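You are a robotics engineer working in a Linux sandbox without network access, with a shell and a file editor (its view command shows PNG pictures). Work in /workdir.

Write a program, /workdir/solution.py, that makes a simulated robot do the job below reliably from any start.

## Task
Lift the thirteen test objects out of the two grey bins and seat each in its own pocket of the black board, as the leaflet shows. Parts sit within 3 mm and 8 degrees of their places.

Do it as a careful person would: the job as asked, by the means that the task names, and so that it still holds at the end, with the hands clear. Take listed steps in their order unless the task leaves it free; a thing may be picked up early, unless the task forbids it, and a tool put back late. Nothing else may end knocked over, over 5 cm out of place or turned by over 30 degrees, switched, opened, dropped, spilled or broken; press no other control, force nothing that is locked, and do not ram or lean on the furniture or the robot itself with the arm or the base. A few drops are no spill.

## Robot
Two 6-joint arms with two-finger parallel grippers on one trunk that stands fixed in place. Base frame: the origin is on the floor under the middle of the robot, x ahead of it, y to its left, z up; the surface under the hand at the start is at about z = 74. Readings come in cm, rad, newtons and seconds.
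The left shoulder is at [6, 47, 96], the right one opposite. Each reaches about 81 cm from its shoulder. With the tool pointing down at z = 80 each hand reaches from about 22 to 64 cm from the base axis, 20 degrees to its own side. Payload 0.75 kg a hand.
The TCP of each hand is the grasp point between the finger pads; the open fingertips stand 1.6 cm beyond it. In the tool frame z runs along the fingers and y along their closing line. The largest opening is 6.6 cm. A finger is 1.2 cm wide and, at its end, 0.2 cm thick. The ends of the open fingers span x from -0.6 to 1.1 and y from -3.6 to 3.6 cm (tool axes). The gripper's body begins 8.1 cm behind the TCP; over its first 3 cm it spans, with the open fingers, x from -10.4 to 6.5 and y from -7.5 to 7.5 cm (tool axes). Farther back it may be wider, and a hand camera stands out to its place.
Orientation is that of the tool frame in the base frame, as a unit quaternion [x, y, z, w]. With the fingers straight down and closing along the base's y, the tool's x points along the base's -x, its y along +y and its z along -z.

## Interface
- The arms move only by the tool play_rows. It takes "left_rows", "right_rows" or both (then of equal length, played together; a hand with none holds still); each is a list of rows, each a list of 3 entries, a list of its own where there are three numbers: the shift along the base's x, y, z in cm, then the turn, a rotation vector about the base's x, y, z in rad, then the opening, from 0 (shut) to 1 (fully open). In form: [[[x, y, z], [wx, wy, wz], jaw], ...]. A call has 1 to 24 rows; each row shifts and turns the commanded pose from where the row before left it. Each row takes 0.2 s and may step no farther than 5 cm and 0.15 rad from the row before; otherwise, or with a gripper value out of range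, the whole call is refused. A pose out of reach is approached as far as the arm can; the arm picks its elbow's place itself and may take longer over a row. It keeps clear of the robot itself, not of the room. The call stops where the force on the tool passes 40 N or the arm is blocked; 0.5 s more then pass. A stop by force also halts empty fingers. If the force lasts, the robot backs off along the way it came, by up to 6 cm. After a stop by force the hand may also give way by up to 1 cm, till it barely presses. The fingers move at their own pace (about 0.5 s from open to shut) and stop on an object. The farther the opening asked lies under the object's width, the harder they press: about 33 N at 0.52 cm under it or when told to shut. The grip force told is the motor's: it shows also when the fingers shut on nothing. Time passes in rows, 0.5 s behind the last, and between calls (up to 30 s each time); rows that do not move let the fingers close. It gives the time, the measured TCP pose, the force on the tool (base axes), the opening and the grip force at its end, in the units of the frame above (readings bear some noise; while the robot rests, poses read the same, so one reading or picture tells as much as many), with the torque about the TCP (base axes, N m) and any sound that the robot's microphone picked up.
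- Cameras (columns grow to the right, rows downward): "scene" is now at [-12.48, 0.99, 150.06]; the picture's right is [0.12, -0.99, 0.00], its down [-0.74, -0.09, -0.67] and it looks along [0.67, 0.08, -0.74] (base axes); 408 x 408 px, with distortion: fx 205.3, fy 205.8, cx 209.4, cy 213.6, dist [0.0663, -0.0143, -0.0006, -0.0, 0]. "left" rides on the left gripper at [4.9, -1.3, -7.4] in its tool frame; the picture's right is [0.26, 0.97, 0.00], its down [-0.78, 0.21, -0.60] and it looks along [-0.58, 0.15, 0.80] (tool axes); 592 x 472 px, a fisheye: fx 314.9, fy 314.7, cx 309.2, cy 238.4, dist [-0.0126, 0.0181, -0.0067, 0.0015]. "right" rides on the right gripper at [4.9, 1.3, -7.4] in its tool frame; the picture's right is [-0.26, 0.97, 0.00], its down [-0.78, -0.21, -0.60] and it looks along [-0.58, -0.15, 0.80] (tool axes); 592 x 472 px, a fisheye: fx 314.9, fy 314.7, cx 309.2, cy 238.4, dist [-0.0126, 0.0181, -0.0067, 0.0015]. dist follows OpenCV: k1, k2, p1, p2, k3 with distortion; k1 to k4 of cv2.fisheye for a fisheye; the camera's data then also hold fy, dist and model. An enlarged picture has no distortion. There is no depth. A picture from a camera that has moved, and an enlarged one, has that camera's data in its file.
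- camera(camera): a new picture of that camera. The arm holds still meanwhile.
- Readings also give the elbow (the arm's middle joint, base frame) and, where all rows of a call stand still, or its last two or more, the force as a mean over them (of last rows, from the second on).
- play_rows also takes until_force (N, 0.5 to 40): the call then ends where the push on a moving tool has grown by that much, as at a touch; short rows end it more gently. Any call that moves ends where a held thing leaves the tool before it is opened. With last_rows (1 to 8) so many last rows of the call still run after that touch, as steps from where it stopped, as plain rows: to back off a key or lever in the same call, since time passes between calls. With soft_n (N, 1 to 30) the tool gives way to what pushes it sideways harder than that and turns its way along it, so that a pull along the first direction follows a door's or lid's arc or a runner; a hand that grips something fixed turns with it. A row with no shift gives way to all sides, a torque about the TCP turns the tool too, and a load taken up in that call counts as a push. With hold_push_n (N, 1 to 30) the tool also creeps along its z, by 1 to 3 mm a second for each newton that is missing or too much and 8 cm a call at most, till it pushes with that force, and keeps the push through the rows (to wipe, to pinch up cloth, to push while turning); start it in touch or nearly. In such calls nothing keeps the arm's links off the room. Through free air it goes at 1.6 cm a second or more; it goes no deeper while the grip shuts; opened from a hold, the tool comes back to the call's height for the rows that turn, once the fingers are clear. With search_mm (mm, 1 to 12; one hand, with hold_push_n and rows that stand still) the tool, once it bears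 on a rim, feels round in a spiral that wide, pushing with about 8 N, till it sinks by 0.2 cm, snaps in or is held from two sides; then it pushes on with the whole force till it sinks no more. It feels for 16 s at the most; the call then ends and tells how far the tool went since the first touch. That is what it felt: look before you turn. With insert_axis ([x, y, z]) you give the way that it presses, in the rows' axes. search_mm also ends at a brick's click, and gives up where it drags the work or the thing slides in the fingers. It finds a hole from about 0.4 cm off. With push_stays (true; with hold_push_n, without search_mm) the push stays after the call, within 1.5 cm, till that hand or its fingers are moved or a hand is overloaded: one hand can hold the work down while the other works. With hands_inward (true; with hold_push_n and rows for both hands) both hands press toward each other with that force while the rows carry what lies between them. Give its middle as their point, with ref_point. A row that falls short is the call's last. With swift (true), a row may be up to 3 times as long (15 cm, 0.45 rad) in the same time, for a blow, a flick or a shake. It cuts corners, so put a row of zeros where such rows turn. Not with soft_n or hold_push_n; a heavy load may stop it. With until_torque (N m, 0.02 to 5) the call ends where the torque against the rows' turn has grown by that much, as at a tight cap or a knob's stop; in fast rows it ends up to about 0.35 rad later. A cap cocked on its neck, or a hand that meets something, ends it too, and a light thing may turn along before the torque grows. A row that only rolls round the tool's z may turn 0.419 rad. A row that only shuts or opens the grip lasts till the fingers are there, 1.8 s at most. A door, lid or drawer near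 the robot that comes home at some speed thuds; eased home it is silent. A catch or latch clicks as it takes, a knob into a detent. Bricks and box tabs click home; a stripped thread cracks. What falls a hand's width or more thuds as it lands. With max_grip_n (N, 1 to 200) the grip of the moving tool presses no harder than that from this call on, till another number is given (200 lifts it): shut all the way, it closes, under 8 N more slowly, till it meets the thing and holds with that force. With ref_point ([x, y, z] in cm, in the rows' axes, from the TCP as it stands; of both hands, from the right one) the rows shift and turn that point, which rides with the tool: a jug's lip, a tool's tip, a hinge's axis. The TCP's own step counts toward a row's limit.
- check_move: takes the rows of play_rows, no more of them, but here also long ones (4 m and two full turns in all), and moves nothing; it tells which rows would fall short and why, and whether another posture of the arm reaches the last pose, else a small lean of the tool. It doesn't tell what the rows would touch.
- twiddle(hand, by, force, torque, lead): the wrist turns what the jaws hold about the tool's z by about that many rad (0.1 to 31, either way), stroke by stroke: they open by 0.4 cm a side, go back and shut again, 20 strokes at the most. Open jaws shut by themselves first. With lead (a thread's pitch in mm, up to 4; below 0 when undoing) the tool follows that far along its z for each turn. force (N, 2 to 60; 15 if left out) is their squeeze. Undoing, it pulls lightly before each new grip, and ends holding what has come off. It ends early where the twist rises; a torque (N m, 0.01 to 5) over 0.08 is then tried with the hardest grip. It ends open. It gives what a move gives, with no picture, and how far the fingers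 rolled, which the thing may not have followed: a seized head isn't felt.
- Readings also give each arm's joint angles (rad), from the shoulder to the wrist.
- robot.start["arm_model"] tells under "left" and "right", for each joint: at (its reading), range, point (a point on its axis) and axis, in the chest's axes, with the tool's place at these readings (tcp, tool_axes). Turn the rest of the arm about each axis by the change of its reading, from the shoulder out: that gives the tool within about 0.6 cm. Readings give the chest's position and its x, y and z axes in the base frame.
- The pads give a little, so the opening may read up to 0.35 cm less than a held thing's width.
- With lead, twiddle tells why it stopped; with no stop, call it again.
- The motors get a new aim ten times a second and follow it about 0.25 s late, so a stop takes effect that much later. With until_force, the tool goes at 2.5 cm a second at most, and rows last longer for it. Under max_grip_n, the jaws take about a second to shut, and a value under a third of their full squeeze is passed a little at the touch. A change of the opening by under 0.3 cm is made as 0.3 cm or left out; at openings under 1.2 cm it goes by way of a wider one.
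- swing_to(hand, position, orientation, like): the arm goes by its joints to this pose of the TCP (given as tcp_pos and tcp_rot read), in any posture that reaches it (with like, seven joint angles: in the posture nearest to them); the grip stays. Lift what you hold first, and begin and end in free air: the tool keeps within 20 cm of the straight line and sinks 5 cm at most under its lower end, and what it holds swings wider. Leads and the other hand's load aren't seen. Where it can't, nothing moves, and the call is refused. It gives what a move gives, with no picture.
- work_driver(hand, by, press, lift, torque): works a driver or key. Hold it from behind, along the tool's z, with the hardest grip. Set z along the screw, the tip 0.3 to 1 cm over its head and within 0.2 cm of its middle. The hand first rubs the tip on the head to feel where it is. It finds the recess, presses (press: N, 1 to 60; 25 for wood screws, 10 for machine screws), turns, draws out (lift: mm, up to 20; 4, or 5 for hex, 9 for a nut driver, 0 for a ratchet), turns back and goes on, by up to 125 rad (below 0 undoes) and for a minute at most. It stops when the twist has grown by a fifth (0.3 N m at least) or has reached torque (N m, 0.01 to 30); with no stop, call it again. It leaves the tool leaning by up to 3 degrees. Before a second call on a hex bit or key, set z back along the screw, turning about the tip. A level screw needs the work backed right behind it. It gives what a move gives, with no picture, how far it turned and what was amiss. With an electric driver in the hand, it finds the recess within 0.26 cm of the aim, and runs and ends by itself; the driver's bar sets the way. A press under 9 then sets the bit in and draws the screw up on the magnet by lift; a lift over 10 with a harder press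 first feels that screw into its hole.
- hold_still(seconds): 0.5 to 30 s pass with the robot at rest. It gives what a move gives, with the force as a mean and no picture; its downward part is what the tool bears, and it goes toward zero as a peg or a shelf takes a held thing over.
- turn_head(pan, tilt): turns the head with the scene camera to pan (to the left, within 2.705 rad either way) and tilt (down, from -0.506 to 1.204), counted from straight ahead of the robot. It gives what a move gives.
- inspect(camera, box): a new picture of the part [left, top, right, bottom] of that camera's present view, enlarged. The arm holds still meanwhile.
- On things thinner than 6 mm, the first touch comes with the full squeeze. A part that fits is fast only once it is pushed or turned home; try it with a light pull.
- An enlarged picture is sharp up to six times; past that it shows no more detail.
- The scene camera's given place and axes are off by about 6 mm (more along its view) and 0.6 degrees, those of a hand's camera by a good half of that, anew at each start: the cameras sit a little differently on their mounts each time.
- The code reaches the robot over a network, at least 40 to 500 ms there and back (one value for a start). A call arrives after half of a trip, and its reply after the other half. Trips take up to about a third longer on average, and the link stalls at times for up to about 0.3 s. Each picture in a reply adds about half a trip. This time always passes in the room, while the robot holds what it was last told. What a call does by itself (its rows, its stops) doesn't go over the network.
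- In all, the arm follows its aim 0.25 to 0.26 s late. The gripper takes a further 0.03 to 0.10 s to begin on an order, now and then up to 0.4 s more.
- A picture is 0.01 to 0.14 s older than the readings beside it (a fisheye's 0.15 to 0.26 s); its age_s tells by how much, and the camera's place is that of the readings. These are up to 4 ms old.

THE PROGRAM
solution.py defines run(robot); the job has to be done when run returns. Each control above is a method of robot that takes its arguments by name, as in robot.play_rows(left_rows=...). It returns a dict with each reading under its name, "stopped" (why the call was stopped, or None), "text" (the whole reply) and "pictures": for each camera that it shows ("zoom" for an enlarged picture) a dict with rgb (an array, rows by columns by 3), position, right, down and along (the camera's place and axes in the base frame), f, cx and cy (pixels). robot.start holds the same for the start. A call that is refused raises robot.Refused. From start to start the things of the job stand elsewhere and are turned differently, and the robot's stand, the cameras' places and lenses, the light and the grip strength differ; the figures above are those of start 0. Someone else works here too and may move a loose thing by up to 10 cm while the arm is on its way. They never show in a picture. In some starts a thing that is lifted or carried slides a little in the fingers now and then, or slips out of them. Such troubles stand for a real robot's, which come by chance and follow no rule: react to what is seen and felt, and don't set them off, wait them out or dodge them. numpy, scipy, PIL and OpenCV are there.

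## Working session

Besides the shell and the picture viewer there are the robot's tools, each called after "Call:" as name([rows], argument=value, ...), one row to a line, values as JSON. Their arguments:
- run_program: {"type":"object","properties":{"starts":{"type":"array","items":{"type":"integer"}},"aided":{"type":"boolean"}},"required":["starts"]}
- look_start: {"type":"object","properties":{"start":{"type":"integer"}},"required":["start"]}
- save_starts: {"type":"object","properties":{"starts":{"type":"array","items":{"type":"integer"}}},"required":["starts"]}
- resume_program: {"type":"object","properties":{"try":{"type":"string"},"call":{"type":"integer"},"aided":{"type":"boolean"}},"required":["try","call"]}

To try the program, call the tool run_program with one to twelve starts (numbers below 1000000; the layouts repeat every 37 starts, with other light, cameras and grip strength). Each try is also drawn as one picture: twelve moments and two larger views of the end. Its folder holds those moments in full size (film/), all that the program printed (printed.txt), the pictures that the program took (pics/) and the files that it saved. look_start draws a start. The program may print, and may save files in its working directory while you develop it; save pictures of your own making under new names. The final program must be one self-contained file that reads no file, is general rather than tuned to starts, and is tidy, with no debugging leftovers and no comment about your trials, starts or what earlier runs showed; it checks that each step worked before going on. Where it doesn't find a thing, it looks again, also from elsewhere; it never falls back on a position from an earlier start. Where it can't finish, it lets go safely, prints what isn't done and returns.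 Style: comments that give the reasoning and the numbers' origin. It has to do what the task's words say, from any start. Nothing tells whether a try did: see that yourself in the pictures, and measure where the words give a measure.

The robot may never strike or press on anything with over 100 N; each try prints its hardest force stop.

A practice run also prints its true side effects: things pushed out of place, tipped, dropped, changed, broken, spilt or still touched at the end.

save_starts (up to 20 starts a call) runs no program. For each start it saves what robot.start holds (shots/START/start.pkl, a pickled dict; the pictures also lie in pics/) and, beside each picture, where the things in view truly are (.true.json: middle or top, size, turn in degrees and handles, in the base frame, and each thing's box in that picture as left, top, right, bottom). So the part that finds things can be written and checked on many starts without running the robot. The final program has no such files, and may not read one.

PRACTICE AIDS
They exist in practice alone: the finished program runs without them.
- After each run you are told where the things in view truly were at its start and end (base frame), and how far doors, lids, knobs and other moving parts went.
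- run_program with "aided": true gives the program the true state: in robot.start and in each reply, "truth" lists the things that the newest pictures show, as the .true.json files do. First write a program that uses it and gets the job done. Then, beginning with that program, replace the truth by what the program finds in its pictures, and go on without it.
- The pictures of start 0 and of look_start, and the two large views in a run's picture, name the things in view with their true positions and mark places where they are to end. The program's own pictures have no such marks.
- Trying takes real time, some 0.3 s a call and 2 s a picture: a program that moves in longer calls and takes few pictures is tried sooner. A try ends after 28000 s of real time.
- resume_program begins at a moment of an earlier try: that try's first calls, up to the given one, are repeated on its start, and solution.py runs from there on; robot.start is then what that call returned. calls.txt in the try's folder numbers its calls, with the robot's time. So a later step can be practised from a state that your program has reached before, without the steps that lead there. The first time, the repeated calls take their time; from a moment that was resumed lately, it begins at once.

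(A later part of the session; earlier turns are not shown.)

```bash
cd /workdir && cat src/p3_vision.py src/p6_workplace.py
```

```text
# ----------------------------------------------------------------------------------------------
# Vision. There is no depth, so poses come from laying the models' edges on the pictures' edges.
# ----------------------------------------------------------------------------------------------

FIXED = np.full(6, 1e-4)


def spread(shift, angle):
    """Standard deviations of a pose, from one or three in cm and one or three in degrees."""
    return np.maximum(np.r_[np.broadcast_to(shift, 3), np.broadcast_to(angle, 3) * DEG], 1e-4)


class Body:
    """A model, or a camera, at an uncertain pose. A fit moves T, held toward `expected`."""

    def __init__(self, model, T, sigma=FIXED):
        self.model, self.T, self.expected = model, T, T
        self.prior = self.covariance = np.diag(sigma ** 2) if sigma.ndim == 1 else sigma
        self.support = self.shown = 0.0  # shares of its edge samples: found of those in view, in view of all

    @property
    def lumps(self):
        return [lump.at(self.T) for lump in self.model.lumps]


class View:
    """One picture with its lens."""

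    BINS = 12  # directions that edges are sorted into for coarse searches

    def __init__(self, picture):
        self.rgb = np.asarray(picture["rgb"])
        self.size = np.array(self.rgb.shape[1::-1])
        self.f = np.array([picture["f"], picture.get("fy", picture["f"])])
        self.centre = np.array([picture["cx"], picture["cy"]]) - 0.5  # given for pixel corners
        self.fisheye = picture["dist"] if picture.get("model") == "fisheye" else None
        u, _, v = np.linalg.svd(np.c_[picture["right"], picture["down"], picture["along"]])
        self.given = pose(u @ v, picture["position"])
        self.smooth = cv2.GaussianBlur(self.rgb.astype(np.float32), (0, 0), 0.8)
        self.small = cv2.pyrDown(self.smooth)
        logs = np.log(self.small + 12)
        self.slopes = [cv2.Sobel(logs, -1, dx, 1 - dx, scale=1 / 4) for dx in (1, 0)]
        self.maps, self.white = {}, np.zeros(3)
        self.free = np.ones(self.small.shape[:2], np.uint8)  # 0 where the picture is explained already
        # Most of a picture is plain, so its median slope is that of its grain.
        self.grain = np.median(length(self.smooth[2::3, ::3] - self.smooth[:-2:3, ::3]))

    def pixels(self, camera, points):
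        local = (points - camera[:3, 3]) @ camera[:3, :3]
        if self.fisheye is None:
            scale = 1 / np.maximum(local[..., 2], 1e-3)
        else:
            off_axis = np.hypot(local[..., 0], local[..., 1]) + 1e-9
            angle = np.minimum(np.arctan2(off_axis, local[..., 2]), 1.5)
            scale = angle * np.polyval([*self.fisheye[::-1], 1], angle ** 2) / off_axis
        return local[..., :2] * scale[..., None] * self.f + self.centre

    def contains(self, uv, border=4):
        return ((uv >= border) & (uv < self.size - 1 - border)).all(-1)

    def cells(self, uv):
        """Row and column in the half-size maps."""
        return tuple(np.moveaxis(np.clip(uv / 2 + 0.5, 0, self.size // 2 - 1).astype(int), -1, 0)[::-1])

    def chromas(self, uv):
        return chroma(self.small[self.cells(uv)]) - self.white

    def without(self, camera, bodies, blockers):
        """This view with the edges of known bodies, and all that the blockers cover, left out."""
        rest, marks = copy.copy(self), Marks(self, camera, bodies, blockers, spacing=2)
        rest.maps, rest.free = {}, self.free.copy()
        for row, column, gain in zip(*self.cells(marks.uv), marks.gain):
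            cv2.circle(rest.free, (column, row), int(1.5 + 0.1 * gain), 0, -1)  # 2 mm to either side
        for lump in blockers:
            edges = lump.corners + np.linspace(0, 1, 5)[:, None, None, None] * (lump.corners[:, None] - lump.corners)
            cv2.fillConvexPoly(rest.free, cv2.convexHull(np.int32(self.pixels(camera, edges.reshape(-1, 3)) / 2)), 0)
        return rest

    def edge_map(self, key):
        """For each direction, how clearly an edge with this key lies within 2 px, at half size."""
        if tuple(key) not in self.maps:
            gx, gy = (-slope @ (key if key.any() else LIGHTER).astype(np.float32) for slope in self.slopes)
            size = np.hypot(gx, gy) + 1e-6
            strength = self.free * size ** 2 / (size ** 2 + (0.1 if key.any() else 0.06) ** 2)
            layers = []
            for angle in np.arange(self.BINS) * 2 * np.pi / self.BINS:
                agree = (gx * float(np.cos(angle)) + gy * float(np.sin(angle))) / size
                agree = np.maximum(agree, 0) ** 2 if key.any() else agree ** 2
                layers.append(cv2.dilate(strength * (agree * agree) ** 2, np.ones((3, 3))))
            self.maps[tuple(key)] = cv2.blur(np.dstack(layers), (2, 2), anchor=(0, 0))
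        return self.maps[tuple(key)]


class Marks:
    """The edge samples of some bodies that a view should show."""

    def __init__(self, view, camera, bodies, blockers=(), spacing=4):
        self.view, self.camera, eye = view, camera, camera[:3, 3]
        lumps = [body.lumps if len(bodies) > 1 else [] for body in bodies]
        parts, self.totals = [np.zeros((0, 10))], np.ones(len(bodies))
        for i, body in enumerate(bodies):
            local_eye = moved(inverse(body.T), eye)
            rows = body.model.edges(local_eye, np.clip(spacing * np.linalg.norm(local_eye) / view.f[0], 0.1, 0.7))
            self.totals[i] = max(len(rows), 1)
            rows = np.c_[moved(body.T, rows[:, :3]), rows[:, 3:6] @ body.T[:3, :3].T, rows[:, 6:], np.full(len(rows), i)]
            uv = view.pixels(camera, rows[:, :3])
            rows = rows[view.contains(uv) & (view.free[view.cells(uv)] > 0)]
            if len(rows):
                others = [lump for k, group in enumerate(lumps) if k != i for lump in group]
                parts.append(rows[~hidden([*others, *blockers], eye, rows[:, :3], 0.12)])
        rows = np.vstack(parts)
        self.points, self.keys, self.owner = rows[:, :3], rows[:, 6:9], rows[:, 9].astype(int)
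        self.uv = view.pixels(camera, self.points)
        tangent = unit(view.pixels(camera, self.points + 0.01 * rows[:, 3:6]) - self.uv)
        self.normal = np.c_[tangent[:, 1], -tangent[:, 0]]
        outward = unit(np.cross(rows[:, 3:6], self.points - eye))
        self.gain = ((view.pixels(camera, self.points + 0.01 * outward) - self.uv) * self.normal).sum(1) / 0.01
        self.gradient = outward * self.gain[:, None]  # px across the edge for each cm that the point moves

    def sweep(self, uv):
        """Mean edge strength under the samples, for many trial placings uv[trial, sample]."""
        view, total = self.view, np.zeros(len(uv))
        direction = np.rint(np.arctan2(self.normal[:, 1], self.normal[:, 0]) / (2 * np.pi) * view.BINS).astype(int)
        v, u = view.cells(uv - 1)  # the maps' blur shifts them by half a cell
        keys, group = np.unique(self.keys, axis=0, return_inverse=True)
        for k, key in enumerate(keys):
            own = group == k
            total += view.edge_map(key)[v[:, own], u[:, own], direction[own] % view.BINS].sum(1)
        return total / max(len(direction), 1)

    def seek(self, window):
        """The offset across each sample of the likeliest edge within its window, and that edge's strength."""
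        steps = np.arange(-int(window.max()) - 3, int(window.max()) + 4.0)
        line = self.uv[:, None] + self.normal[:, None] * steps[:, None]
        aside = self.normal[:, None, ::-1] * [1, -1]
        profile = sum(cv2.remap(self.view.smooth, (line + k * aside).astype(np.float32), None, cv2.INTER_LINEAR,
                                borderMode=cv2.BORDER_REPLICATE) for k in (-1.2, 0, 1.2)) / 3
        # The edge's place is taken from the plain values, because logarithms pull it to the dark side.
        slope = np.linalg.norm(profile[:, 2:] - profile[:, :-2], axis=2)
        logs = np.log(profile + 12)
        change = logs[:, :-4] - logs[:, 4:]
        size = np.where(self.keys.any(1)[:, None], (change * self.keys[:, None]).sum(2), np.linalg.norm(change, axis=2))
        before, middle, after = slope[:, :-2], slope[:, 1:-1], slope[:, 2:]
        peak = (middle > before) & (middle >= after) & (middle > 2 * self.view.grain) & (size > 0.04)
        strength = np.where(peak, size / (np.abs(size) + 0.15), 0)
        offset = steps[2:-2] + np.clip(0.5 * (before - after) / np.minimum(before - 2 * middle + after, -1e-6), -0.5, 0.5)
        share = np.abs(offset) / window[:, None]
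        likely = strength * np.exp(-1.5 * share ** 2) * (share < 1)
        best = np.arange(len(likely)), likely.argmax(1)
        return offset[best], strength[best] * (likely[best] > 0)


def fit(views, camera, bodies, blockers=(), looseness=1.0, rounds=5):
    """Moves the camera and the bodies till their edges lie on the views' (robust Gauss-Newton).

    Edges are first sought as far off as `looseness` times the poses' spreads allow, then ever nearer.
    Blockers are lumps in the camera's frame."""
    every = [*bodies, camera]
    prior = block_diag(*[body.prior for body in every])
    stiffness = information = np.linalg.inv(prior)
    found, seen, total = np.zeros((3, len(bodies)))
    for narrowing in np.r_[2.5 * looseness * 0.5 ** np.arange(rounds - 1), 0]:
        lumps, rows = [lump.at(camera.T) for lump in blockers], []
        for view in views:
            marks = Marks(view, camera.T, bodies, lumps)
            total = marks.totals
            if len(marks.uv) < 3:
                continue
            J = np.zeros((len(marks.uv), len(every), 6))
            arms = marks.points - np.array([body.T[:3, 3] for body in bodies])[marks.owner]
            J[np.arange(len(J)), marks.owner] = np.c_[marks.gradient, np.cross(arms, marks.gradient)]
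            J[:, -1] = -np.c_[marks.gradient, np.cross(marks.points - camera.T[:3, 3], marks.gradient)]
            J = J.reshape(len(J), -1)
            noise = np.hypot(0.4, 0.02 * marks.gain)  # 0.4 px in the picture, 0.2 mm in the models
            window = np.minimum(np.hypot(narrowing * np.sqrt(((J @ prior) * J).sum(1)), 4 * noise), 24)
            rows.append((J, noise, window, marks.owner, *marks.seek(window)))
        if not rows:
            break
        J, noise, window, owner, offset, strength = (np.concatenate(column) for column in zip(*rows))
        seen = np.bincount(owner, minlength=len(bodies))
        # Neighbouring samples share their errors: a body counts as 40 independent ones at most.
        weight = strength / noise ** 2 * np.minimum(1, 40 / seen[owner])
        pull = stiffness @ np.concatenate([gap(body.expected, body.T) for body in every])
        step = np.zeros(len(prior))
        for _ in range(4):
            robust = weight / (1 + ((offset - J @ step) / (0.4 * window)) ** 2) ** 2
            information = stiffness + J.T @ (J * robust[:, None])
            step = np.linalg.solve(information, pull + J.T @ (robust * offset))
        for body, own in zip(every, step.reshape(-1, 6)):
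            body.T = nudged(body.T, own)
        fits = np.minimum(2 * strength, 1) * np.exp(-0.5 * ((offset - J @ step) / (1.5 * noise)) ** 4)
        found = np.bincount(owner, fits, len(bodies))
    covariance = np.linalg.inv(information)
    for i, body in enumerate(every):
        body.covariance = covariance[6 * i:6 * i + 6, 6 * i:6 * i + 6]
    for body, hits, count, full in zip(bodies, found, seen, total):
        body.support, body.shown = hits / max(count, 1), count / full
    return found.sum() / (seen.sum() + 15)  # a handful of samples proves nothing


def grid(*spans):
    """All combinations of steps within +- reach, for each (reach, step)."""
    return np.array(list(itertools.product(*[np.arange(-int(reach / step), int(reach / step) + 1) * step
                                             for reach, step in spans])))


def aim_camera(view, camera, bodies, blockers, reach):
    """The likeliest few poses of a camera that may be up to `reach` times its spread off.

    Of its six ways to move, only the three that shift the picture most are swept."""
    marks = Marks(view, camera.T, bodies, [lump.at(camera.T) for lump in blockers], spacing=9)
    if len(marks.uv) < 10:
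        return []
    ways = np.linalg.cholesky(camera.prior).T
    rates = np.array([view.pixels(nudged(camera.T, 0.01 * way), marks.points) - marks.uv for way in ways]) / 0.01
    mix, sizes, _ = np.linalg.svd(rates.reshape(6, -1) / len(marks.uv) ** 0.5, full_matrices=False)
    trials = grid(*[(reach, max(3 / size, reach / 22)) for size in sizes[:3]])
    trials = trials[length(trials) <= reach] @ mix.T[:3]
    scores = np.concatenate([marks.sweep(marks.uv + np.tensordot(batch, rates, 1))
                             for batch in np.array_split(trials, 1 + len(trials) // 2000)])
    scores *= 1 - 0.1 * (length(trials) / reach) ** 2
    best = np.argsort(-scores)[:200]
    return distinct(zip(scores[best], nudged(camera.T, trials[best] @ ways)), 3, 0.3)


def best_shift(view, camera, model, T, shifts, blockers=(), spacing=5):
    """The score and pose of the best of some small shifts of a model."""
    marks = Marks(view, camera, [Body(model, T)], blockers, spacing)
    if len(marks.uv) < 0.3 * marks.totals[0]:
        return 0.0, T
    rates = np.array([view.pixels(camera, marks.points + 0.01 * axis) - marks.uv for axis in np.eye(3)]) / 0.01
    scores = marks.sweep(marks.uv + np.tensordot(shifts, rates, 1)) * min(1, 0.4 + len(marks.uv) / marks.totals[0])
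    return scores.max(), shifted(T, shifts[scores.argmax()])


def distinct(candidates, count, apart):
    """The best few of (score, pose) that differ by `apart` cm, counting 1 cm for each 20 degrees."""
    kept = []
    for _, T in sorted(candidates, key=lambda c: -c[0]):
        if all(np.linalg.norm(gap(T, other) * [1, 1, 1, 3, 3, 3]) > apart for other in kept):
            kept.append(T)
        if len(kept) == count:
            break
    return kept


def find_board(view, camera, board):
    """Sweeps the table for the board's pattern of pockets, then fits it."""
    shifts = np.c_[(flat := grid((5, 0.5), (5, 0.5))), np.zeros(len(flat))]
    candidates = [best_shift(view, camera.T, board, flat_pose(x, y, board.TOP_Z, yaw * DEG), shifts, spacing=3)
                  for x in (45, 55, 65) for y in (-20, -10, 0, 10, 20) for yaw in range(-102, -77, 3)]
    bodies = [Body(board, T, spread((0.5, 0.5, 0.5), (0.5, 0.5, 2))) for T in distinct(candidates, 3, 2)]
    for body in bodies:
        fit([view], Body(None, camera.T), [body])
    return max(bodies, key=lambda body: body.support)


def colour_match(solid, chromas):
    """1 for the solid's own colour, falling off quickly with hue and slowly with saturation."""
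    if not solid.coloured:
        return np.exp(-0.5 * (np.linalg.norm(chromas - solid.chroma, axis=-1) / 0.16) ** 4)
    along = chromas @ solid.key
    hue = np.arctan2(np.linalg.norm(chromas - along[..., None] * solid.key, axis=-1), along)
    saturation = np.log(np.maximum(along, 1e-3) / np.linalg.norm(solid.chroma))
    return np.exp(-0.5 * (hue / (16 * DEG)) ** 2 - 0.5 * (saturation / 0.4) ** 2)


def own_colour(view, camera, body, blockers):
    """How well the pixels inside the body's outline have its colour."""
    points = np.vstack([moved(body.T, lump.centre + 0.6 * (lump.corners - lump.centre)) for lump in body.model.lumps])
    points = points[view.contains(view.pixels(camera, points)) & ~hidden(blockers, camera[:3, 3], points, 0)]
    if len(points) < 2:
        return 0.5
    return np.median(colour_match(body.model, view.chromas(view.pixels(camera, points))))


def find_part(solid, view, camera, spots, downs, sigma, lumps):
    """Candidates for a solid that rests at one of the spots (x, y, floor) among some lumps, refined and scored."""
    middles = spots + UP * min(solid.height / 2, 1.4)
    uv = view.pixels(camera, middles)
    # A spot is worth trying if it has the solid's colour, and at least a fifth of an outline's worth of edges round it.
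    radius = solid.hull.radius * view.f[0] / length(middles - camera[:3, 3])
    sums = cv2.integral(np.uint8(view.edge_map(solid.key).max(2) > 0.4))
    (top, left), (bottom, right) = view.cells(uv - radius[:, None]), view.cells(uv + radius[:, None])
    edgy = sums[bottom, right] - sums[top, right] - sums[bottom, left] + sums[top, left] > 2 * radius
    spots = spots[view.contains(uv) & edgy & (colour_match(solid, view.chromas(uv)) > 0.15)]
    if not len(spots):
        return []
    # Within a cell the line of sight changes by 2 degrees either way, so one outline serves all of it.
    cell = 0.07 * np.linalg.norm(spots.mean(0) - camera[:3, 3])
    _, group = np.unique(np.c_[np.floor(spots[:, :2] / cell), spots[:, 2]], axis=0, return_inverse=True)
    candidates = []
    for own in (spots[group == k] for k in range(group.max() + 1)):
        middle = own.mean(0)
        for down in downs:
            candidates += [best_shift(view, camera, solid, solid.resting(down, *middle, yaw), own - middle)
                           for yaw in solid.yaws(down, 12 * DEG)]
    candidates = [(score, T) for score, T in candidates if score > 0.15]
    bodies = [Body(solid, T, sigma) for T in distinct(candidates, min(8 + 2 * len(downs), 20), 0.9)]
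    in_camera = [lump.at(inverse(camera)) for lump in lumps]
    for body in bodies:
        fit([view], Body(None, camera), [body], in_camera, rounds=4)
        body.score = body.support * min(1, 0.3 + body.shown) * (0.4 + 0.6 * own_colour(view, camera, body, lumps))
    return bodies
# ----------------------------------------------------------------------------------------------
# The workplace: what stands where, and the looks that tell it.
# ----------------------------------------------------------------------------------------------

# How far a part may be from where it was last seen: on a level floor, askew, and in its pocket's play.
LEVEL = spread((0.15, 0.15, 0.02), (0.3, 0.3, 2))
ASKEW = spread(0.25, 4)
SEATED = spread((0.06, 0.06, 0.03), (0.5, 0.5, 1.5))


def placed(solid, T, sigma):
    """A part at rest. Turns mean nothing for the ball, whose grips are counted from no turn."""
    if isinstance(solid, Ball):
        return Body(solid, pose(t=T[:3, 3]), sigma * [1, 1, 1, 1e-3, 1e-3, 1e-3])
    return Body(solid, T, sigma)


class Workplace:
    def __init__(self, robot):
        self.robot, self.arms = robot, [Arm(robot, "left"), Arm(robot, "right")]
        self.board, self.bins, self.scene, self.wide = None, [], None, None
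        self.parts = {}  # the parts that rest somewhere known, as Bodies
        self.seated = set()
        self.last_seen = {}  # where each missing part was
        self.mirages = []  # (solid, position) of finds that a closer look didn't bear out
        self.casts = {}  # each camera's colour cast

    def seat(self, solid):
        return self.board.T @ self.board.model.seat(solid)

    def bodies(self, without=()):
        return [self.board, *self.bins, *[part for solid, part in self.parts.items() if solid not in without]]

    def terrain(self, without=()):
        if self.board is None:
            return Terrain([])
        floors = [Convex(np.vstack([at_height(box.model.floor, z) for z in (0, -1)])).at(box.T) for box in self.bins]
        # The leaflet leans back from at least 2 cm behind the board; this wedge takes it in wherever it stands.
        leaflet = Convex([(x, y, z) for x in (-38, 38) for y, z in ((12.5, -2), (27, 25), (35, 25), (35, -2))])
        return Terrain([lump for body in self.bodies(without) for lump in body.lumps] + floors + [leaflet.at(self.board.T)])

    def lose(self, solid, position):
        self.parts.pop(solid, None)
        self.seated.discard(solid)
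        self.last_seen[solid] = np.r_[position[:2], Board.TOP_Z]

    def tint(self, name, view, camera):
        """Gives a view its camera's colour cast, taken from the board and the bins, which are nearly neutral."""
        uv = view.pixels(camera, np.vstack([moved(body.T, at_height(grid((10, 1), (10, 1)), 0))
                                            for body in (self.board, *self.bins)]))
        if view.contains(uv).sum() > 200:
            self.casts[name] = np.median(view.chromas(uv[view.contains(uv)]), 0) - chroma((128, 131, 136))
        view.white = self.casts.get(name, view.white)
        return view

    def search(self, view, camera, solids, middle, half, askew=False, blockers=(), least=0.55):
        """Seeks some parts in a square round `middle`. A find that scores over `least` replaces what was known."""
        step = 2.3 * length(middle - camera[:3, 3]) / view.f[0]
        spots = at_height(grid((half, step), (half, step)) + middle[:2], TABLE_Z)
        for body, outline in [(self.board, self.board.model.outline)] + [(box, box.model.floor) for box in self.bins]:
            spots[inside(outline, moved(inverse(body.T), spots)), 2] = body.T[2, 3]
        sigma = spread(0.4, 8) if askew else spread((0.25, 0.25, 0.03), (0.5, 0.5, 6))
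        sought = set(solids)
        # Coloured parts come first; what they explain can't then be taken for a grey one.
        for coloured in (True, False):
            known = self.bodies(sought)
            rest = view if coloured else view.without(camera, known, blockers)
            lumps = [*blockers, *[lump for body in known[1:] for lump in body.lumps]]
            candidates = [body for solid in solids if solid.coloured == coloured for body in find_part(
                solid, rest, camera, spots, solid.slants() if askew else solid.downs if solid in self.last_seen
                else solid.downs[:1], sigma, lumps)]
            for body in sorted(candidates, key=lambda body: -body.score):
                solid = body.model
                refuted = not blockers and any(other is solid and length(body.T[:3, 3] - spot) < 1.5 for other, spot in self.mirages)
                if body.score > least and solid in sought and not refuted and self.has_room(body, sought, askew):
                    self.parts[solid] = placed(solid, body.T, ASKEW if askew else LEVEL)
                    sought.discard(solid)
        return not sought

    def has_room(self, part, without, askew):
        """Whether a part reaches no farther into other things than a fit can be off. Askew, it may dip into a pocket."""
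        points = np.vstack([lump.centre + share * (lump.corners - lump.centre) for lump in part.lumps for share in (0.3, 0.65, 1)])
        return all(lump.distance(points).min() > (-0.12 if isinstance(body.model, Bin) and not askew else -0.5)
                   for body in self.bodies(without)[askew:] for lump in body.lumps)

    # The scene camera.

    def zoom(self, point, half):
        """An enlarged picture that takes in `half` cm to either side of a point."""
        middle = self.wide.pixels(self.scene.T, np.array(point, float))
        size = max(half * self.wide.f[0] / (self.scene.T[:3, 2] @ (point - self.scene.T[:3, 3])), self.wide.size[0] / 12)
        left, top = np.clip(middle - size, 0, self.wide.size - 2 * size)
        box = [int(round(side)) for side in (left, top, left + 2 * size, top + 2 * size)]
        return View(self.robot.inspect(camera="scene", box=box)["pictures"]["zoom"])

    def survey(self):
        """Finds the board, the bins and the parts. The board's measured pose anchors all other poses."""
        for pan in (0, 0.25, -0.25):
            self.robot.turn_head(pan=pan, tilt=0.85)
            self.wide = View(self.robot.camera(camera="scene")["pictures"]["scene"])
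            self.scene = Body(None, self.wide.given, spread(0.8, 0.6))
            found = find_board(self.zoom(np.array([55, 50 * pan, Board.TOP_Z]), 38), self.scene, Board())
            if found.support > 0.6:
                break
        else:
            raise Trouble("the board isn't in sight")
        # The board is level and of known height, so what the fit says otherwise is the camera's error.
        level = flat_pose(*found.T[:2, 3], Board.TOP_Z, np.arctan2(found.T[1, 0], found.T[0, 0]))
        self.scene.T = level @ inverse(found.T) @ self.scene.T
        board = Body(found.model, level, spread((1, 1, 0), (0, 0, 1)))
        bins = [Body(Bin(), level @ pose(t=(x, 0, Bin.FLOOR_Z - Board.TOP_Z)), spread((1, 1, 0), (0, 0, 1)))
                for x in (-Bin.OFFSET, Bin.OFFSET)]
        views = [self.zoom(body.T[:3, 3], 20) for body in (board, *bins)]
        fit(views, self.scene, [board, *bins], looseness=0.3)
        self.board, *self.bins = (Body(body.model, body.T) for body in (board, *bins))
        self.seated = board.model.filled
        for view, box in zip(views[1:], self.bins):
            missing = [solid for solid in SOLIDS if solid not in self.parts]
            self.search(self.tint("scene", view, self.scene.T), self.scene.T, missing, box.T[:3, 3], 13)

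    # The hand cameras.

    def picture(self, arm):
        return View(self.robot.camera(camera=arm.name)["pictures"][arm.name])

    def fingers(self, arm):
        """The fingers, in the hand camera's frame."""
        return [lump.at(inverse(arm.mount)) for lump in arm.gripper.lumps]

    def calibrate(self, arm):
        """Finds where the camera sits on its mount, from the outlines of the open fingers."""
        view, camera = self.picture(arm), Body(None, arm.mount, spread((0.25, 0.25, 0.35), 0.15))
        shifts = grid((0.7, 0.07), (0.7, 0.07), (0.9, 0.15))
        camera.T = inverse(best_shift(view, camera.T, arm.gripper, np.eye(4), shifts)[1]) @ camera.T
        if fit([view], camera, [Body(arm.gripper, np.eye(4))], looseness=0.3) < 0.5:
            return False
        arm.mount = camera.T
        return True

    def measure_cargo(self, arm, view):
        """Finds how the part lies in the fingers. It can slide between the pads and swing about them."""
        solid, last, fingers = arm.cargo.model, arm.cargo.T, self.fingers(arm)
        swings = 0 if isinstance(solid, Ball) else 1
        sigma = spread((0.25, 0.08, 0.25), swings * np.array([1.5, 4, 1.5]))

        def fitted(T, looseness):
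            body = Body(solid, T, sigma)
            fit([view], Body(None, arm.mount), [body], fingers, looseness)
            return body

        best = fitted(last, 0.5)
        if best.support < max(0.85 * arm.cargo.support, 0.6):
            shifts, blockers = grid((2, 0.09), (0, 1), (2, 0.09)), arm.gripper.lumps
            turns = np.vstack([grid((0, 1), (swings * 48, 4), (0, 1)), grid((swings * 16, 8), (0, 1), (swings * 16, 8))])
            candidates = [best_shift(view, arm.mount, solid, nudged(last, np.r_[0, 0, 0, angles * DEG]), shifts, blockers, 8)
                          for angles in turns]
            rivals = [fitted(T, 0.3) for T in distinct(candidates, 5, 0.4)]
            best = max([best] + rivals, key=lambda body: body.support * min(1, 0.5 + body.shown) + 0.05 * (body is best))
        arm.cargo = best

    def look(self, arm):
        """Takes a hand picture; learns where the hand truly is, and where the parts in view are."""
        view, blockers = self.picture(arm), self.fingers(arm)
        if arm.cargo:
            self.measure_cargo(arm, view)
            blockers += [lump.at(inverse(arm.mount)) for lump in arm.cargo.lumps]
        camera, bodies = arm.expected_camera(), self.bodies()
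        sure = camera.prior.diagonal()[3:].max() < (1.2 * DEG) ** 2

        def fitted(T, looseness):
            camera.T = T
            for body in bodies:
                body.T = body.expected
            return fit([view], camera, bodies, blockers, looseness)

        if not sure or fitted(camera.expected, 1.0) < 0.4:
            unmoved = Body(None, camera.expected, camera.prior)
            starts = (T for reach in (3.5, 8) for T in aim_camera(view, unmoved, bodies, blockers, reach))
            # Where little is in view, the expected pose is worth more than a poor match elsewhere.
            if not any(fitted(T, 0.7) > 0.55 for T in starts):
                fitted(camera.expected, 0.5)
                if not sure:
                    camera.T, camera.covariance = camera.expected, camera.prior
                    for body in bodies:
                        body.support = 0.0
        arm.learn(camera)
        for solid, part in self.parts.items():
            part.T = part.expected = part.T if part.support > 0.45 and solid not in self.seated else part.expected
        return self.tint(arm.name, view, camera.T)

    def hand_search(self, arm, view, solids, middle, **options):
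        blockers = [lump.at(arm.tool) for lump in arm.gripper.lumps]
        return self.search(view, arm.tool @ arm.mount, solids, middle, 12, blockers=blockers, **options)
```

```bash
cd /workdir && cat src/p7_job.py src/p5_plan.py
```

```text
# ----------------------------------------------------------------------------------------------
# The job.
# ----------------------------------------------------------------------------------------------

ROWS = [SOLIDS[:4], SOLIDS[4:9], SOLIDS[9:]]  # the leaflet's steps


class Job(Workplace):
    def __init__(self, robot):
        super().__init__(robot)
        self.grips = {}

    # Getting ready.

    @staticmethod
    def hanging(heading=0.0, lean=0.0):
        """The turn of a hand that hangs down with its camera toward the robot, and leans out by `lean`."""
        return about(2, heading) @ about(1, -lean) @ np.diag([-1.0, 1, -1])

    def rest_pose(self, arm):
        """Beside the robot: clear of the other arm and of the scene camera's view."""
        return pose(self.hanging(), (24, 54 * arm.side, 102))

    def park(self, arm):
        if length(gap(self.rest_pose(arm), arm.tool)[:3]) > 5:
            arm.travel(self.rest_pose(arm), self.terrain())

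    def make_way(self, arm):
        self.park(self.arms[arm is self.arms[0]])

    def prepare(self):
        for arm in self.arms:
            arm.swing(self.rest_pose(arm))
        self.survey()
        for arm in self.arms[::-1]:
            calibrated, good_looks = self.calibrate(arm), 0
            self.make_way(arm)
            # Till its errors are known a hand stays high, where they only seem to turn the picture.
            for x, y, z, lean, heading in ((-13, 24, 18, 0, 0), (-8, 16, 11, 25, -35), (-16, 12, 14, 15, -20),
                                           (-10, 20, 12, 20, -50), (-14, 6, 12, 30, -30)):
                R = self.hanging(heading * arm.side * DEG, lean * DEG)
                arm.travel(pose(R, self.board.T[:3, 3] + (x, y * arm.side, z)), self.terrain())
                calibrated = calibrated or self.calibrate(arm)
                self.look(arm)
                good_looks += self.board.support > 0.6
                if good_looks == 2:
                    break
            else:
                raise Trouble(f"the {arm.name} camera can't tell where it is")

    # Finding what has gone missing.

    def peer(self, point):
        """Brings a hand camera to where it sees `point` from 22 cm, just ahead of the fingertips."""
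        options = []
        for arm in self.arms:
            heading = np.arctan2(*(point - arm.shoulder)[1::-1])
            tools = pose(self.hanging(heading, np.arange(0, 51, 10) * DEG), point) @ pose(t=(3, 0, -14))
            options += zip(posture_cost(arm, tools), [arm] * len(tools), tools)
        cost, arm, tool = min(options, key=lambda option: option[0])
        if cost < HOPELESS:
            self.make_way(arm)
            arm.jaw = 1.0
            arm.travel(tool, self.terrain())
            return arm, self.look(arm)
        return None, None

    def find(self, solid):
        """Seeks a part near where it was, then all over the table, and last of all lying askew."""
        middle = self.board.T[:3, 3]
        near = self.last_seen.setdefault(solid, middle)
        tiles = sorted(middle + np.c_[grid((22, 22), (46, 23)), np.zeros(15)] - (3, 0, 0), key=lambda tile: length(tile - near))

        def by_hand(point, ways):
            arm, view = self.peer(point)
            return arm and any(self.hand_search(arm, view, [solid], point, askew=askew) for askew in ways)

        def by_scene(point, askew):
            for arm in self.arms:
                self.park(arm)
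            view = self.tint("scene", self.zoom(point, 17), self.scene.T)
            return self.search(view, self.scene.T, [solid], point, 13, askew, least=0.55 + 0.1 * askew)

        return (by_hand(near, (False, True)) or any(by_scene(tile, False) for tile in tiles)
                or any(by_hand(body.T[:3, 3], (False, True)) for body in (self.board, *self.bins))
                or any(by_scene(tile, True) for tile in tiles))

    # Planning.

    def plans(self, solid):
        """Ever more thorough plans for a part, made only as they are asked for."""
        terrain, seat, seats = self.terrain([solid]), self.seat(solid), {}
        for arm in self.arms:
            # A part is let go 0.3 cm over its pocket's floor. At the end of its reach an arm gains by
            # leaning the part back; with its near edge in the pocket it then tips home.
            foot, axis = seat[:3, 3] - UP * solid.height / 2, unit(np.cross(UP, arm.shoulder - seat[:3, 3]))
            seats[arm] = [(pose(turn(axis * lean * DEG), foot + UP * (0.3 + 0.04 * lean)) @ shifted(seat, -foot), cost)
                          for lean, cost in ((0, 0), (4, 5), (8, 12), (12, 24))]
        for thorough, downs in ((False, solid.downs[:1]), (True, solid.downs[:1]), (True, solid.downs)):
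            if (solid, thorough) not in self.grips:
                self.grips[solid, thorough] = Grips.of(solid, thorough)
            yield Plan(self.grips[solid, thorough], self.arms, terrain, seats, self.stops(solid, downs))

    def free_spots(self, solid):
        """Spots on the table 8.5 cm before the board, where both arms reach."""
        spots = [np.array([self.board.T[0, 3] - 19, y]) for y in (-14, 0, 14)]
        return [spot for spot in spots if all(length(part.T[:2, 3] - spot) > 7 for part in self.bodies([solid])[3:])]

    def stops(self, solid, downs):
        stops = [(solid.resting(down, *spot, TABLE_Z, yaw), 12 * isinstance(solid, Ball) + 2 * (down[2] > -1))
                 for spot in self.free_spots(solid) for down in downs for yaw in solid.yaws(down, 15 * DEG)]
        if isinstance(solid, Ball):
            # The ball might roll off the table; the spool's pocket holds it about as deep as its own.
            nest = next(other for other in SOLIDS if other.name == "wooden spool")
            if nest not in self.seated:
                stops.append((pose(t=np.r_[self.seat(nest)[:2, 3], self.seat(solid)[2, 3] + 0.1]), 0))
        return stops

    @staticmethod
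    def choose(plans, ask):
        """The first plan whose answer isn't awkward, or else the best, with that answer."""
        answers = []
        for plan in plans:
            answers.append((plan, ask(plan)))
            if answers[-1][1][0] < AWKWARD:
                break
        return min(answers, key=lambda answer: answer[1][0])

    @staticmethod
    def hand_cost(arm, tool, opening, terrain):
        return posture_cost(arm, tool[None])[0] + terrain.cost(moved(tool, arm.gripper.points(opening)))

    # Taking a part.

    def check_parts(self, arm, solid):
        """Looks ahead, and seeks anew the parts that don't show as expected, since someone may have moved them."""
        view = self.look(arm)
        for other, part in list(self.parts.items()):
            near = other not in self.seated and length(part.T[:3, 3] - arm.tool[:3, 3]) < 16
            if near and part.shown > 0.3 and part.support < (0.6 if other is solid else 0.25):
                self.last_seen[other] = part.T[:3, 3]
                found = self.hand_search(arm, view, [other], part.T[:3, 3], least=max(0.55, part.support + 0.1))
                if other is solid and not found and part.support < 0.35:
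                    self.mirages.append((solid, part.T[:3, 3]))
                    self.lose(solid, part.T[:3, 3])
                    raise Trouble(f"the {solid.name} isn't where it was")

    def pick(self, solid):
        """Takes a part up. Returns the arm and the plan, or nothing if the part turns out to be seated."""
        planned = self.parts[solid].T
        plan, (cost, arm, g, tool) = self.choose(self.plans(solid), lambda plan: plan.first_grip(planned))
        if cost >= HOPELESS:
            raise Impossible(f"no grip takes the {solid.name} to its pocket")
        grip, opening, terrain = inverse(planned) @ tool, plan.grips.openings[g], self.terrain()
        allowed = self.hand_cost(arm, tool, opening, plan.terrain) + 20
        self.make_way(arm)
        arm.rise(terrain)
        arm.jaw = opening / Gripper.FULL
        # The first look is from back along the fingers, which keeps the part in the picture.
        arm.travel(tool @ pose(t=(0, 0, -4)), terrain)
        if length(planned[:3, 3] - self.seat(solid)[:3, 3]) < 0.6 and self.check_seat(arm, solid):
            return None
        for height in (terrain.lift(tool[None], arm.points())[0] - 0.8, 1.0, 0):
            self.check_parts(arm, solid)
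            now = solid.like(self.parts[solid].T, planned)
            if (length(gap(now, planned) * [1, 1, 1, 4, 4, 4]) > 1.5
                    or self.hand_cost(arm, now @ grip, opening, self.terrain([solid])) > allowed):
                raise Trouble(f"the grip planned for the {solid.name} no longer suits")
            arm.line_to(shifted(now @ grip, UP * height))
        if length(gap(arm.tool, now @ grip)[:3]) > 0.25:
            arm.line_to(now @ grip, touching=True)
        arm.set_jaw(0)
        # The pads give, so the opening reads up to 0.35 cm less than the part's width.
        if not -0.7 < arm.gripper.width - plan.grips.widths[g] < 0.4:
            arm.set_jaw(opening)
            raise Trouble(f"the fingers didn't close on the {solid.name} as expected")
        # Closing centres the part and squares it with the pads.
        held, off = inverse(plan.grips.tools[g]), (inverse(arm.tool) @ now - inverse(grip))[:3, 3]
        arm.cargo = Body(solid, shifted(held, off * [1, 0, 1]))
        del self.parts[solid]
        plan.terrain = self.terrain()
        arm.rise(plan.terrain)
        self.look(arm)
        return arm, plan

    # Putting it down.

    def put(self, arm, plans):
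        """Takes the part to its pocket or to a stop, and plans anew whenever it has slid too far in the fingers."""
        solid, plans = arm.cargo.model, list(itertools.islice(plans, 1))
        for _ in range(4):
            plan, (cost, place, tool) = self.choose(itertools.chain(plans, self.plans(solid)), lambda plan: plan.destination(arm))
            if cost >= HOPELESS:
                break
            plans, aim = [plan], tool @ arm.cargo.T
            allowed = self.hand_cost(arm, tool, arm.gripper.width + 2 * RELEASE, plan.terrain) + 20
            arm.travel(tool, plan.terrain)
            self.look(arm)
            if arm.cargo.support < 0.3:
                break
            if self.lower(arm, aim, plan.terrain, allowed):
                self.let_go(arm, placed(solid, solid.like(place, aim), LEVEL))
                if length(place[:2, 3] - self.seat(solid)[:2, 3]) < 2:
                    self.check_seat(arm, solid)
                return
        self.set_aside(arm)

    def miss(self, arm, place):
        """How far the part's foot is from its place: the worst of its corners sideways, and upward."""
        solid, now = arm.cargo.model, arm.tool @ arm.cargo.T
        wanted = moved(solid.like(place, now), solid.hull.corners)
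        off = (moved(now, solid.hull.corners) - wanted)[wanted[:, 2] < wanted[:, 2].min() + 1.0]
        return length(off[:, :2]).max(), off[:, 2].max()

    def lower(self, arm, place, terrain, allowed):
        """Lowers the part to its place, looking after each move. Returns whether it got there."""
        solid = arm.cargo.model
        depth = terrain.intrusion(moved(place, solid.hull.corners))[0] - Terrain.MARGINS[0, 1]
        in_pocket, start = depth > 0.3, arm.tool

        def move(height, touching=False):
            tool = solid.like(place, start @ arm.cargo.T) @ inverse(arm.cargo.T)
            if self.hand_cost(arm, tool, arm.gripper.width + 2 * RELEASE, terrain) > allowed:
                return False
            arm.line_to(shifted(tool, UP * height), 1.2 if height > depth + 0.5 else 0.4, touching)
            if in_pocket or not touching:
                self.look(arm)
            return True

        if not in_pocket:
            return move(0.7) and move(0.05, touching=True)
        for _ in range(3):
            # Play and chamfer take in a foot that is 0.22 cm off, and the way down adds about 0.1 cm.
            for height in (1.0, 0.3, 0.25, 0.2, 0.2):
                if not move(depth + height):
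                    return False
                if height < 1 and self.miss(arm, place)[0] < 0.13:
                    break
            if not move(0, touching=True):
                return False
            if self.miss(arm, place)[1] < depth - 0.4:
                return True
        return False

    def let_go(self, arm, part):
        self.parts[part.model], arm.cargo = part, None
        arm.set_jaw(arm.gripper.width + 2 * RELEASE + 0.2)
        arm.rise(self.terrain())

    def set_aside(self, arm):
        """Sets a part that has no place to go on the table just as it is held, to be found and taken anew."""
        solid, terrain = arm.cargo.model, self.terrain()
        spot = min(self.free_spots(solid) or [arm.tool[:2, 3]], key=lambda spot: length(spot - arm.shoulder[:2]))
        heading = np.arctan2(*(spot - arm.shoulder[:2])[::-1])
        tools = pose(self.hanging(heading, np.arange(0, 61, 5) * DEG), np.r_[spot, TABLE_Z]) @ pose(t=-arm.cargo.T[:3, 3])
        tools = shifted(tools, np.outer(terrain.intrusion(moved(tools, arm.points()))[:, 0], UP))
        heights = (tools @ arm.cargo.T)[:, 2, 3]  # the lower its middle, the less it can topple
        tool = tools[np.argmin(posture_cost(arm, tools) + 10 * heights)]
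        arm.travel(tool, terrain)
        arm.line_to(tool, 0.6, touching=True)
        self.let_go(arm, placed(solid, arm.tool @ arm.cargo.T, ASKEW))
        self.lose(solid, spot)

    # Checking.

    def sits(self, view, camera, solid, blockers=()):
        """Fits a part from home up to perched on its pocket's rim. Returns the best fit and whether it is home."""
        seat = solid.like(self.seat(solid), self.parts[solid].T)
        fits = [placed(solid, shifted(seat, UP * z), spread((0.15, 0.15, 0.25), 4)) for z in (0, 0.4, 0.8, 1.2)]
        rim = Convex(np.vstack([at_height(self.board.model.outline, z) for z in (-0.25, -2)])).at(self.board.T)
        lumps = [rim, *[lump for body in self.bodies([solid])[3:] for lump in body.lumps]]
        for part in fits:
            fit([view], Body(None, camera), [part], [*blockers, *[lump.at(inverse(camera)) for lump in lumps]], 0.5, 4)
        best = max(fits, key=lambda part: part.support + 0.05 * (part is fits[0]))
        off = gap(solid.like(best.T, seat), seat)
        # The task allows 3 mm and 8 degrees; the rest is left for the error of the fit.
        return best, best.support > 0.4 and length(off[:3]) < 0.24 and length(off[3:]) < 6 * DEG

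    def check_seat(self, arm, solid):
        """Tells from a hand picture whether the part is home; if not, notes how it lies."""
        seat = solid.like(self.seat(solid), self.parts[solid].T)
        self.parts[solid] = placed(solid, seat, ASKEW)
        view = self.look(arm)
        best, home = self.sits(view, arm.tool @ arm.mount, solid, self.fingers(arm))
        if home:
            self.parts[solid] = placed(solid, seat, SEATED)
            self.seated.add(solid)
        elif best.support > 0.55:
            self.parts[solid] = placed(solid, best.T, ASKEW)
        else:
            self.lose(solid, seat[:3, 3])
            raise Trouble(f"the {solid.name} isn't in its pocket")
        return home

    def review(self):
        """Goes over the whole board, by the scene camera and by hand where that leaves a doubt."""
        for arm in self.arms:
            self.park(arm)
        view = self.zoom(self.board.T[:3, 3], 20)
        for solid in [solid for solid in SOLIDS if solid in self.seated]:
            if not self.sits(view, self.scene.T, solid)[1]:
                self.seated.discard(solid)
                arm, _ = self.peer(self.seat(solid)[:3, 3])
                if arm:
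                    self.attempt(self.check_seat, arm, solid)

    # The whole.

    def attempt(self, step, *arguments):
        """Runs a step; after trouble, sorts out what the hands hold. Returns the trouble, if any."""
        try:
            step(*arguments)
        except (Trouble, self.robot.Refused) as trouble:
            for arm in self.arms:
                if arm.cargo:
                    arm.read(self.robot.hold_still(seconds=2))  # time for the fingers to close and a part to settle
                    if arm.gripper.width < 0.5:
                        self.lose(arm.cargo.model, arm.tool[:3, 3])
                        arm.cargo = None
            return trouble

    def advance(self, solid):
        """Brings a part one move nearer to its pocket."""
        for arm in self.arms:
            if arm.cargo:
                return self.put(arm, ())
        if solid not in self.parts and not self.find(solid):
            raise Impossible(f"the {solid.name} can't be found")
        taken = self.pick(solid)
        if taken:
            self.put(taken[0], [taken[1]])

    def do(self):
        """Fills the board row by row. A part that can't be done gets another turn at the end of its row, and at the end."""
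        troubles = {}
        for _ in range(3):
            for solid in (solid for row in ROWS for solid in row * 2):
                for _ in range(8):
                    if solid in self.seated:
                        break
                    troubles[solid] = self.attempt(self.advance, solid)
                    if isinstance(troubles[solid], Impossible):
                        break
            for arm in self.arms:
                if arm.cargo:
                    self.attempt(self.set_aside, arm)
            self.attempt(self.review)
            if len(self.seated) == len(SOLIDS):
                break
        return {solid: troubles.get(solid) for solid in SOLIDS if solid not in self.seated}


def run(robot):
    job = Job(robot)
    trouble = job.attempt(job.prepare)
    undone = {solid: trouble for solid in SOLIDS} if trouble else job.do()
    for arm in job.arms:
        job.attempt(job.park, arm)
    for solid, trouble in undone.items():
        print(f"Not done: the {solid.name} isn't in its pocket" + (f" ({trouble})." if trouble else "."))
    if not undone:
        print("All thirteen parts are seated.")
# ----------------------------------------------------------------------------------------------
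# Planning. The far pockets are reached only with an outstretched arm and a hand that leans by up
# to 60 degrees, which a bin's walls rarely allow, and some only by the other arm. So a part is
# set down on the table and taken anew wherever no single grip is good at both ends.
# ----------------------------------------------------------------------------------------------

HOPELESS, AWKWARD = 1000.0, 30.0  # costs; a move that is easy in every way costs about 1
RELEASE = 0.45  # how far each finger is drawn back from a part that has been put down


class Terrain:
    """The height of whatever stands on the table. Hands come straight down, so heights tell all."""

    CELL, CORNER, SHAPE = 0.25, np.array([5.0, -80.0]), (380, 640)
    # Margins (cm) beside and above things, and the cost of a hand that comes within them.
    MARGINS = np.array([(0.2, 0.05, HOPELESS), (0.5, 0.2, 3.0), (0.9, 0.4, 1.0), (1.5, 0.7, 0.4)])

    def __init__(self, lumps):
        height = np.full(self.SHAPE, TABLE_Z, np.float32)
        for lump in lumps:
            (i0, j0), (i1, j1) = self.cells(lump.corners.min(0)), self.cells(lump.corners.max(0))
            xy = self.CORNER + self.CELL * (np.dstack(np.mgrid[i0:i1 + 1, j0:j1 + 1]) + 0.5)
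            upward = np.where(np.abs(lump.planes[:, 2]) < 1e-4, 1e-4, lump.planes[:, 2])
            # Upright faces are moved out by half a cell, so that thin walls don't fall between cells.
            z = (0.1 * length(lump.planes[:, :2]) - xy @ lump.planes[:, :2].T - lump.planes[:, 3]) / upward
            top = np.minimum(z[..., upward > 0].min(-1), lump.corners[:, 2].max())
            patch = height[i0:i1 + 1, j0:j1 + 1]
            patch[:] = np.where(top >= z[..., upward < 0].max(-1), np.maximum(top, patch), patch)
        sizes = 2 * np.rint(self.MARGINS[:, 0] / self.CELL).astype(int) + 1
        self.heights = np.dstack([cv2.dilate(height, cv2.getStructuringElement(cv2.MORPH_ELLIPSE, (n, n))) + float(above)
                                  for n, above in zip(sizes, self.MARGINS[:, 1])])

    def cells(self, points):
        return np.moveaxis(np.clip((points[..., :2] - self.CORNER) / self.CELL, 0, np.array(self.SHAPE) - 1), -1, 0).astype(int)

    def intrusion(self, points):
        """How deep each set of points dips into each margin."""
        i, j = self.cells(points)
        return (self.heights[i, j] - points[..., 2:].astype(np.float32)).max(-2)

    def cost(self, points):
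        return np.clip(self.intrusion(points) / 0.2, 0, 1) @ self.MARGINS[:, 2]

    def lift(self, tools, points):
        """How far each pose of a hand has to rise to pass 1.5 cm over everything."""
        return self.intrusion(moved(tools, points))[:, -1] + 0.8


class Grips:
    """The ways to hold a solid: tool poses in its frame, with the jaws' widths and a cost for each."""

    PLAY = 0.75  # between each open finger and the solid; the hand is placed to about 0.2 cm

    def __init__(self, solid, tools, widths, costs):
        self.solid, self.tools, self.widths, self.costs = solid, tools, widths, costs
        across = np.abs(moved(inverse(tools), solid.hull.corners)[..., 1]).max(1)
        self.openings = np.minimum(2 * (across + self.PLAY), Gripper.FULL)

    @classmethod
    def of(cls, solid, thorough):
        """Each pinch, either way round and from every 5 degrees about it, but for twins of one another.

        A thorough set also has the awkward pinches, and all of them with the fingertips 0.3 cm less deep."""
        kept, known = [], set()
        for (axis, middle, width, cost), back in itertools.product(solid.pinches, (0, 0.3) if thorough else (0,)):
            if cost >= 5 and not thorough:
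                continue
            down = np.array([0, 1.0, 0]) if abs(axis[2]) > 0.9 else -UP
            ways = [(axis, 0)] if isinstance(solid, Ball) else itertools.product((axis, -axis), range(0, 360, 5))
            for y, angle in ways:
                z = turn(y * angle * DEG) @ down
                tool = pose(np.c_[np.cross(y, z), y, z], middle - back * z) @ pose(t=-Gripper.PAD)
                if tuple(np.rint(tool * 97).flat) not in known:
                    known |= {tuple(np.rint(twin * 97).flat) for twin in solid.turns @ tool}
                    kept.append((tool, width, cost + 10 * back))
        return cls(solid, *map(np.array, zip(*kept)))

    def rate(self, arm, place, terrain, openings):
        """For each grip, the cost and pose of the best hand that holds the solid so at `place`."""
        tools = (place @ self.solid.turns)[None] @ self.tools[:, None]
        costs = np.full(tools.shape[:2], HOPELESS)
        tried = (tools[..., 2, 2] < -np.cos(66 * DEG)) & (np.abs(tools[..., 2, 1]) < np.sin(22 * DEG))
        if tried.any():
            tried[tried] = arm.solve(tools[tried])[1] > -3
        if tried.any():
            costs[tried] = posture_cost(arm, tools[tried])
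            # Of the many turns of a round solid, only the handiest are checked for room.
            tried &= (costs < HOPELESS) & (costs <= np.sort(costs, 1)[:, :100 if len(costs) == 1 else 24][:, -1:])
            costs[~tried] = HOPELESS
            costs[tried] += terrain.cost(moved(tools[tried], arm.gripper.points(openings[np.nonzero(tried)[0]])))
        best = np.arange(len(costs)), costs.argmin(1)
        return costs[best], tools[best]


def posture_cost(arm, tools):
    q, spare = arm.joints_for(tools)

    def over(value, easy, scale):
        return (np.maximum(value - easy, 0) / scale) ** 2

    # The hand leans with its camera underneath, which then sees the board ever more edgewise.
    lean = np.arcsin(-tools[:, 2, 0])
    cost = (over(-spare, -2.5, 1.5) + over(-spare, -0.5, 0.25) + over(-q[:, 4], -0.6, 0.2) + over(q[:, 4], 1.8, 0.25)
            + over(np.abs(q[:, 3]), 0.8, 0.8) + over(np.abs(q[:, 5]), 1.0, 2.0) + over(np.abs(q[:, 5]), 2.6, 0.2)
            + over(lean, 15 * DEG, 30 * DEG) + over(-lean, 0, 30 * DEG) + over(np.abs(tools[:, 2, 1]), 0, 0.15))
    within = ((q[:, 3:] > arm.LOW[3:] + 0.08) & (q[:, 3:] < arm.HIGH[3:] - 0.08)).all(1)
    return np.where(within & (spare > -0.3), cost, HOPELESS)


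class Plan:
    """The cheapest way from where a solid is to its seat, with up to two stops on the way.

    Stops and seats are (pose, cost) pairs, and each stop gets the cost of going on from there."""

    MOVE = 4.0  # the cost of one more pick and place

    def __init__(self, grips, arms, terrain, seats, stops):
        self.grips, self.arms, self.terrain, self.seats, self.stops = grips, arms, terrain, seats, stops
        # For each arm and grip, the cost of the rest of the way: straight to the seat, and by any way.
        self.direct = np.array([np.min([self.putting(arm, grips, T)[0] + cost for T, cost in seats[arm]], 0) for arm in arms])
        self.onward, self.stop_costs = self.direct, None

    def putting(self, arm, grips, place):
        return grips.rate(arm, place, self.terrain, grips.widths + 2 * RELEASE)

    def add_stops(self):
        """Rating the stops takes seconds, so it is left till one could be of use."""
        if self.stop_costs is None:
            grips, self.stop_costs = self.grips, np.zeros(0)
            if self.stops:
                at_stop = np.array([[grips.rate(arm, T, self.terrain, grips.openings)[0] + cost / 2 for arm in self.arms]
                                    for T, cost in self.stops])
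                for _ in range(2):
                    self.stop_costs = self.MOVE + (at_stop + grips.costs + self.onward).min((1, 2))
                    self.onward = np.minimum(self.onward, (at_stop + self.stop_costs[:, None, None]).min(0))

    def first_grip(self, place):
        """The cost of the whole way from `place`, and the arm, grip and hand pose to begin it with."""
        costs, tools = zip(*[self.grips.rate(arm, place, self.terrain, self.grips.openings) for arm in self.arms])
        costs = np.array(costs) + self.grips.costs
        if (costs + self.direct).min() > costs.min() + self.direct.min() + self.MOVE:
            self.add_stops()
        a, g = np.unravel_index((costs + self.onward).argmin(), costs.shape)
        return (costs + self.onward)[a, g], self.arms[a], g, tools[a][g]

    def destination(self, arm):
        """Where to take the solid as it now lies in the hand: the cost, the solid's place and the hand's pose."""
        grip = Grips(self.grips.solid, inverse(arm.cargo.T)[None], np.array([arm.gripper.width]), np.zeros(1))

        def rated(places):
            return [(costs[0] + cost, T, tools[0]) for T, cost in places for costs, tools in [self.putting(arm, grip, T)]]

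        options = rated(self.seats[arm])
        if min(option[0] for option in options) > min(self.direct.min() + 2 * self.MOVE, HOPELESS - 1):
            self.add_stops()
            options += rated([(T, cost / 2 + rest) for (T, cost), rest in zip(self.stops, self.stop_costs)])
        return min(options, key=lambda option: option[0])
```

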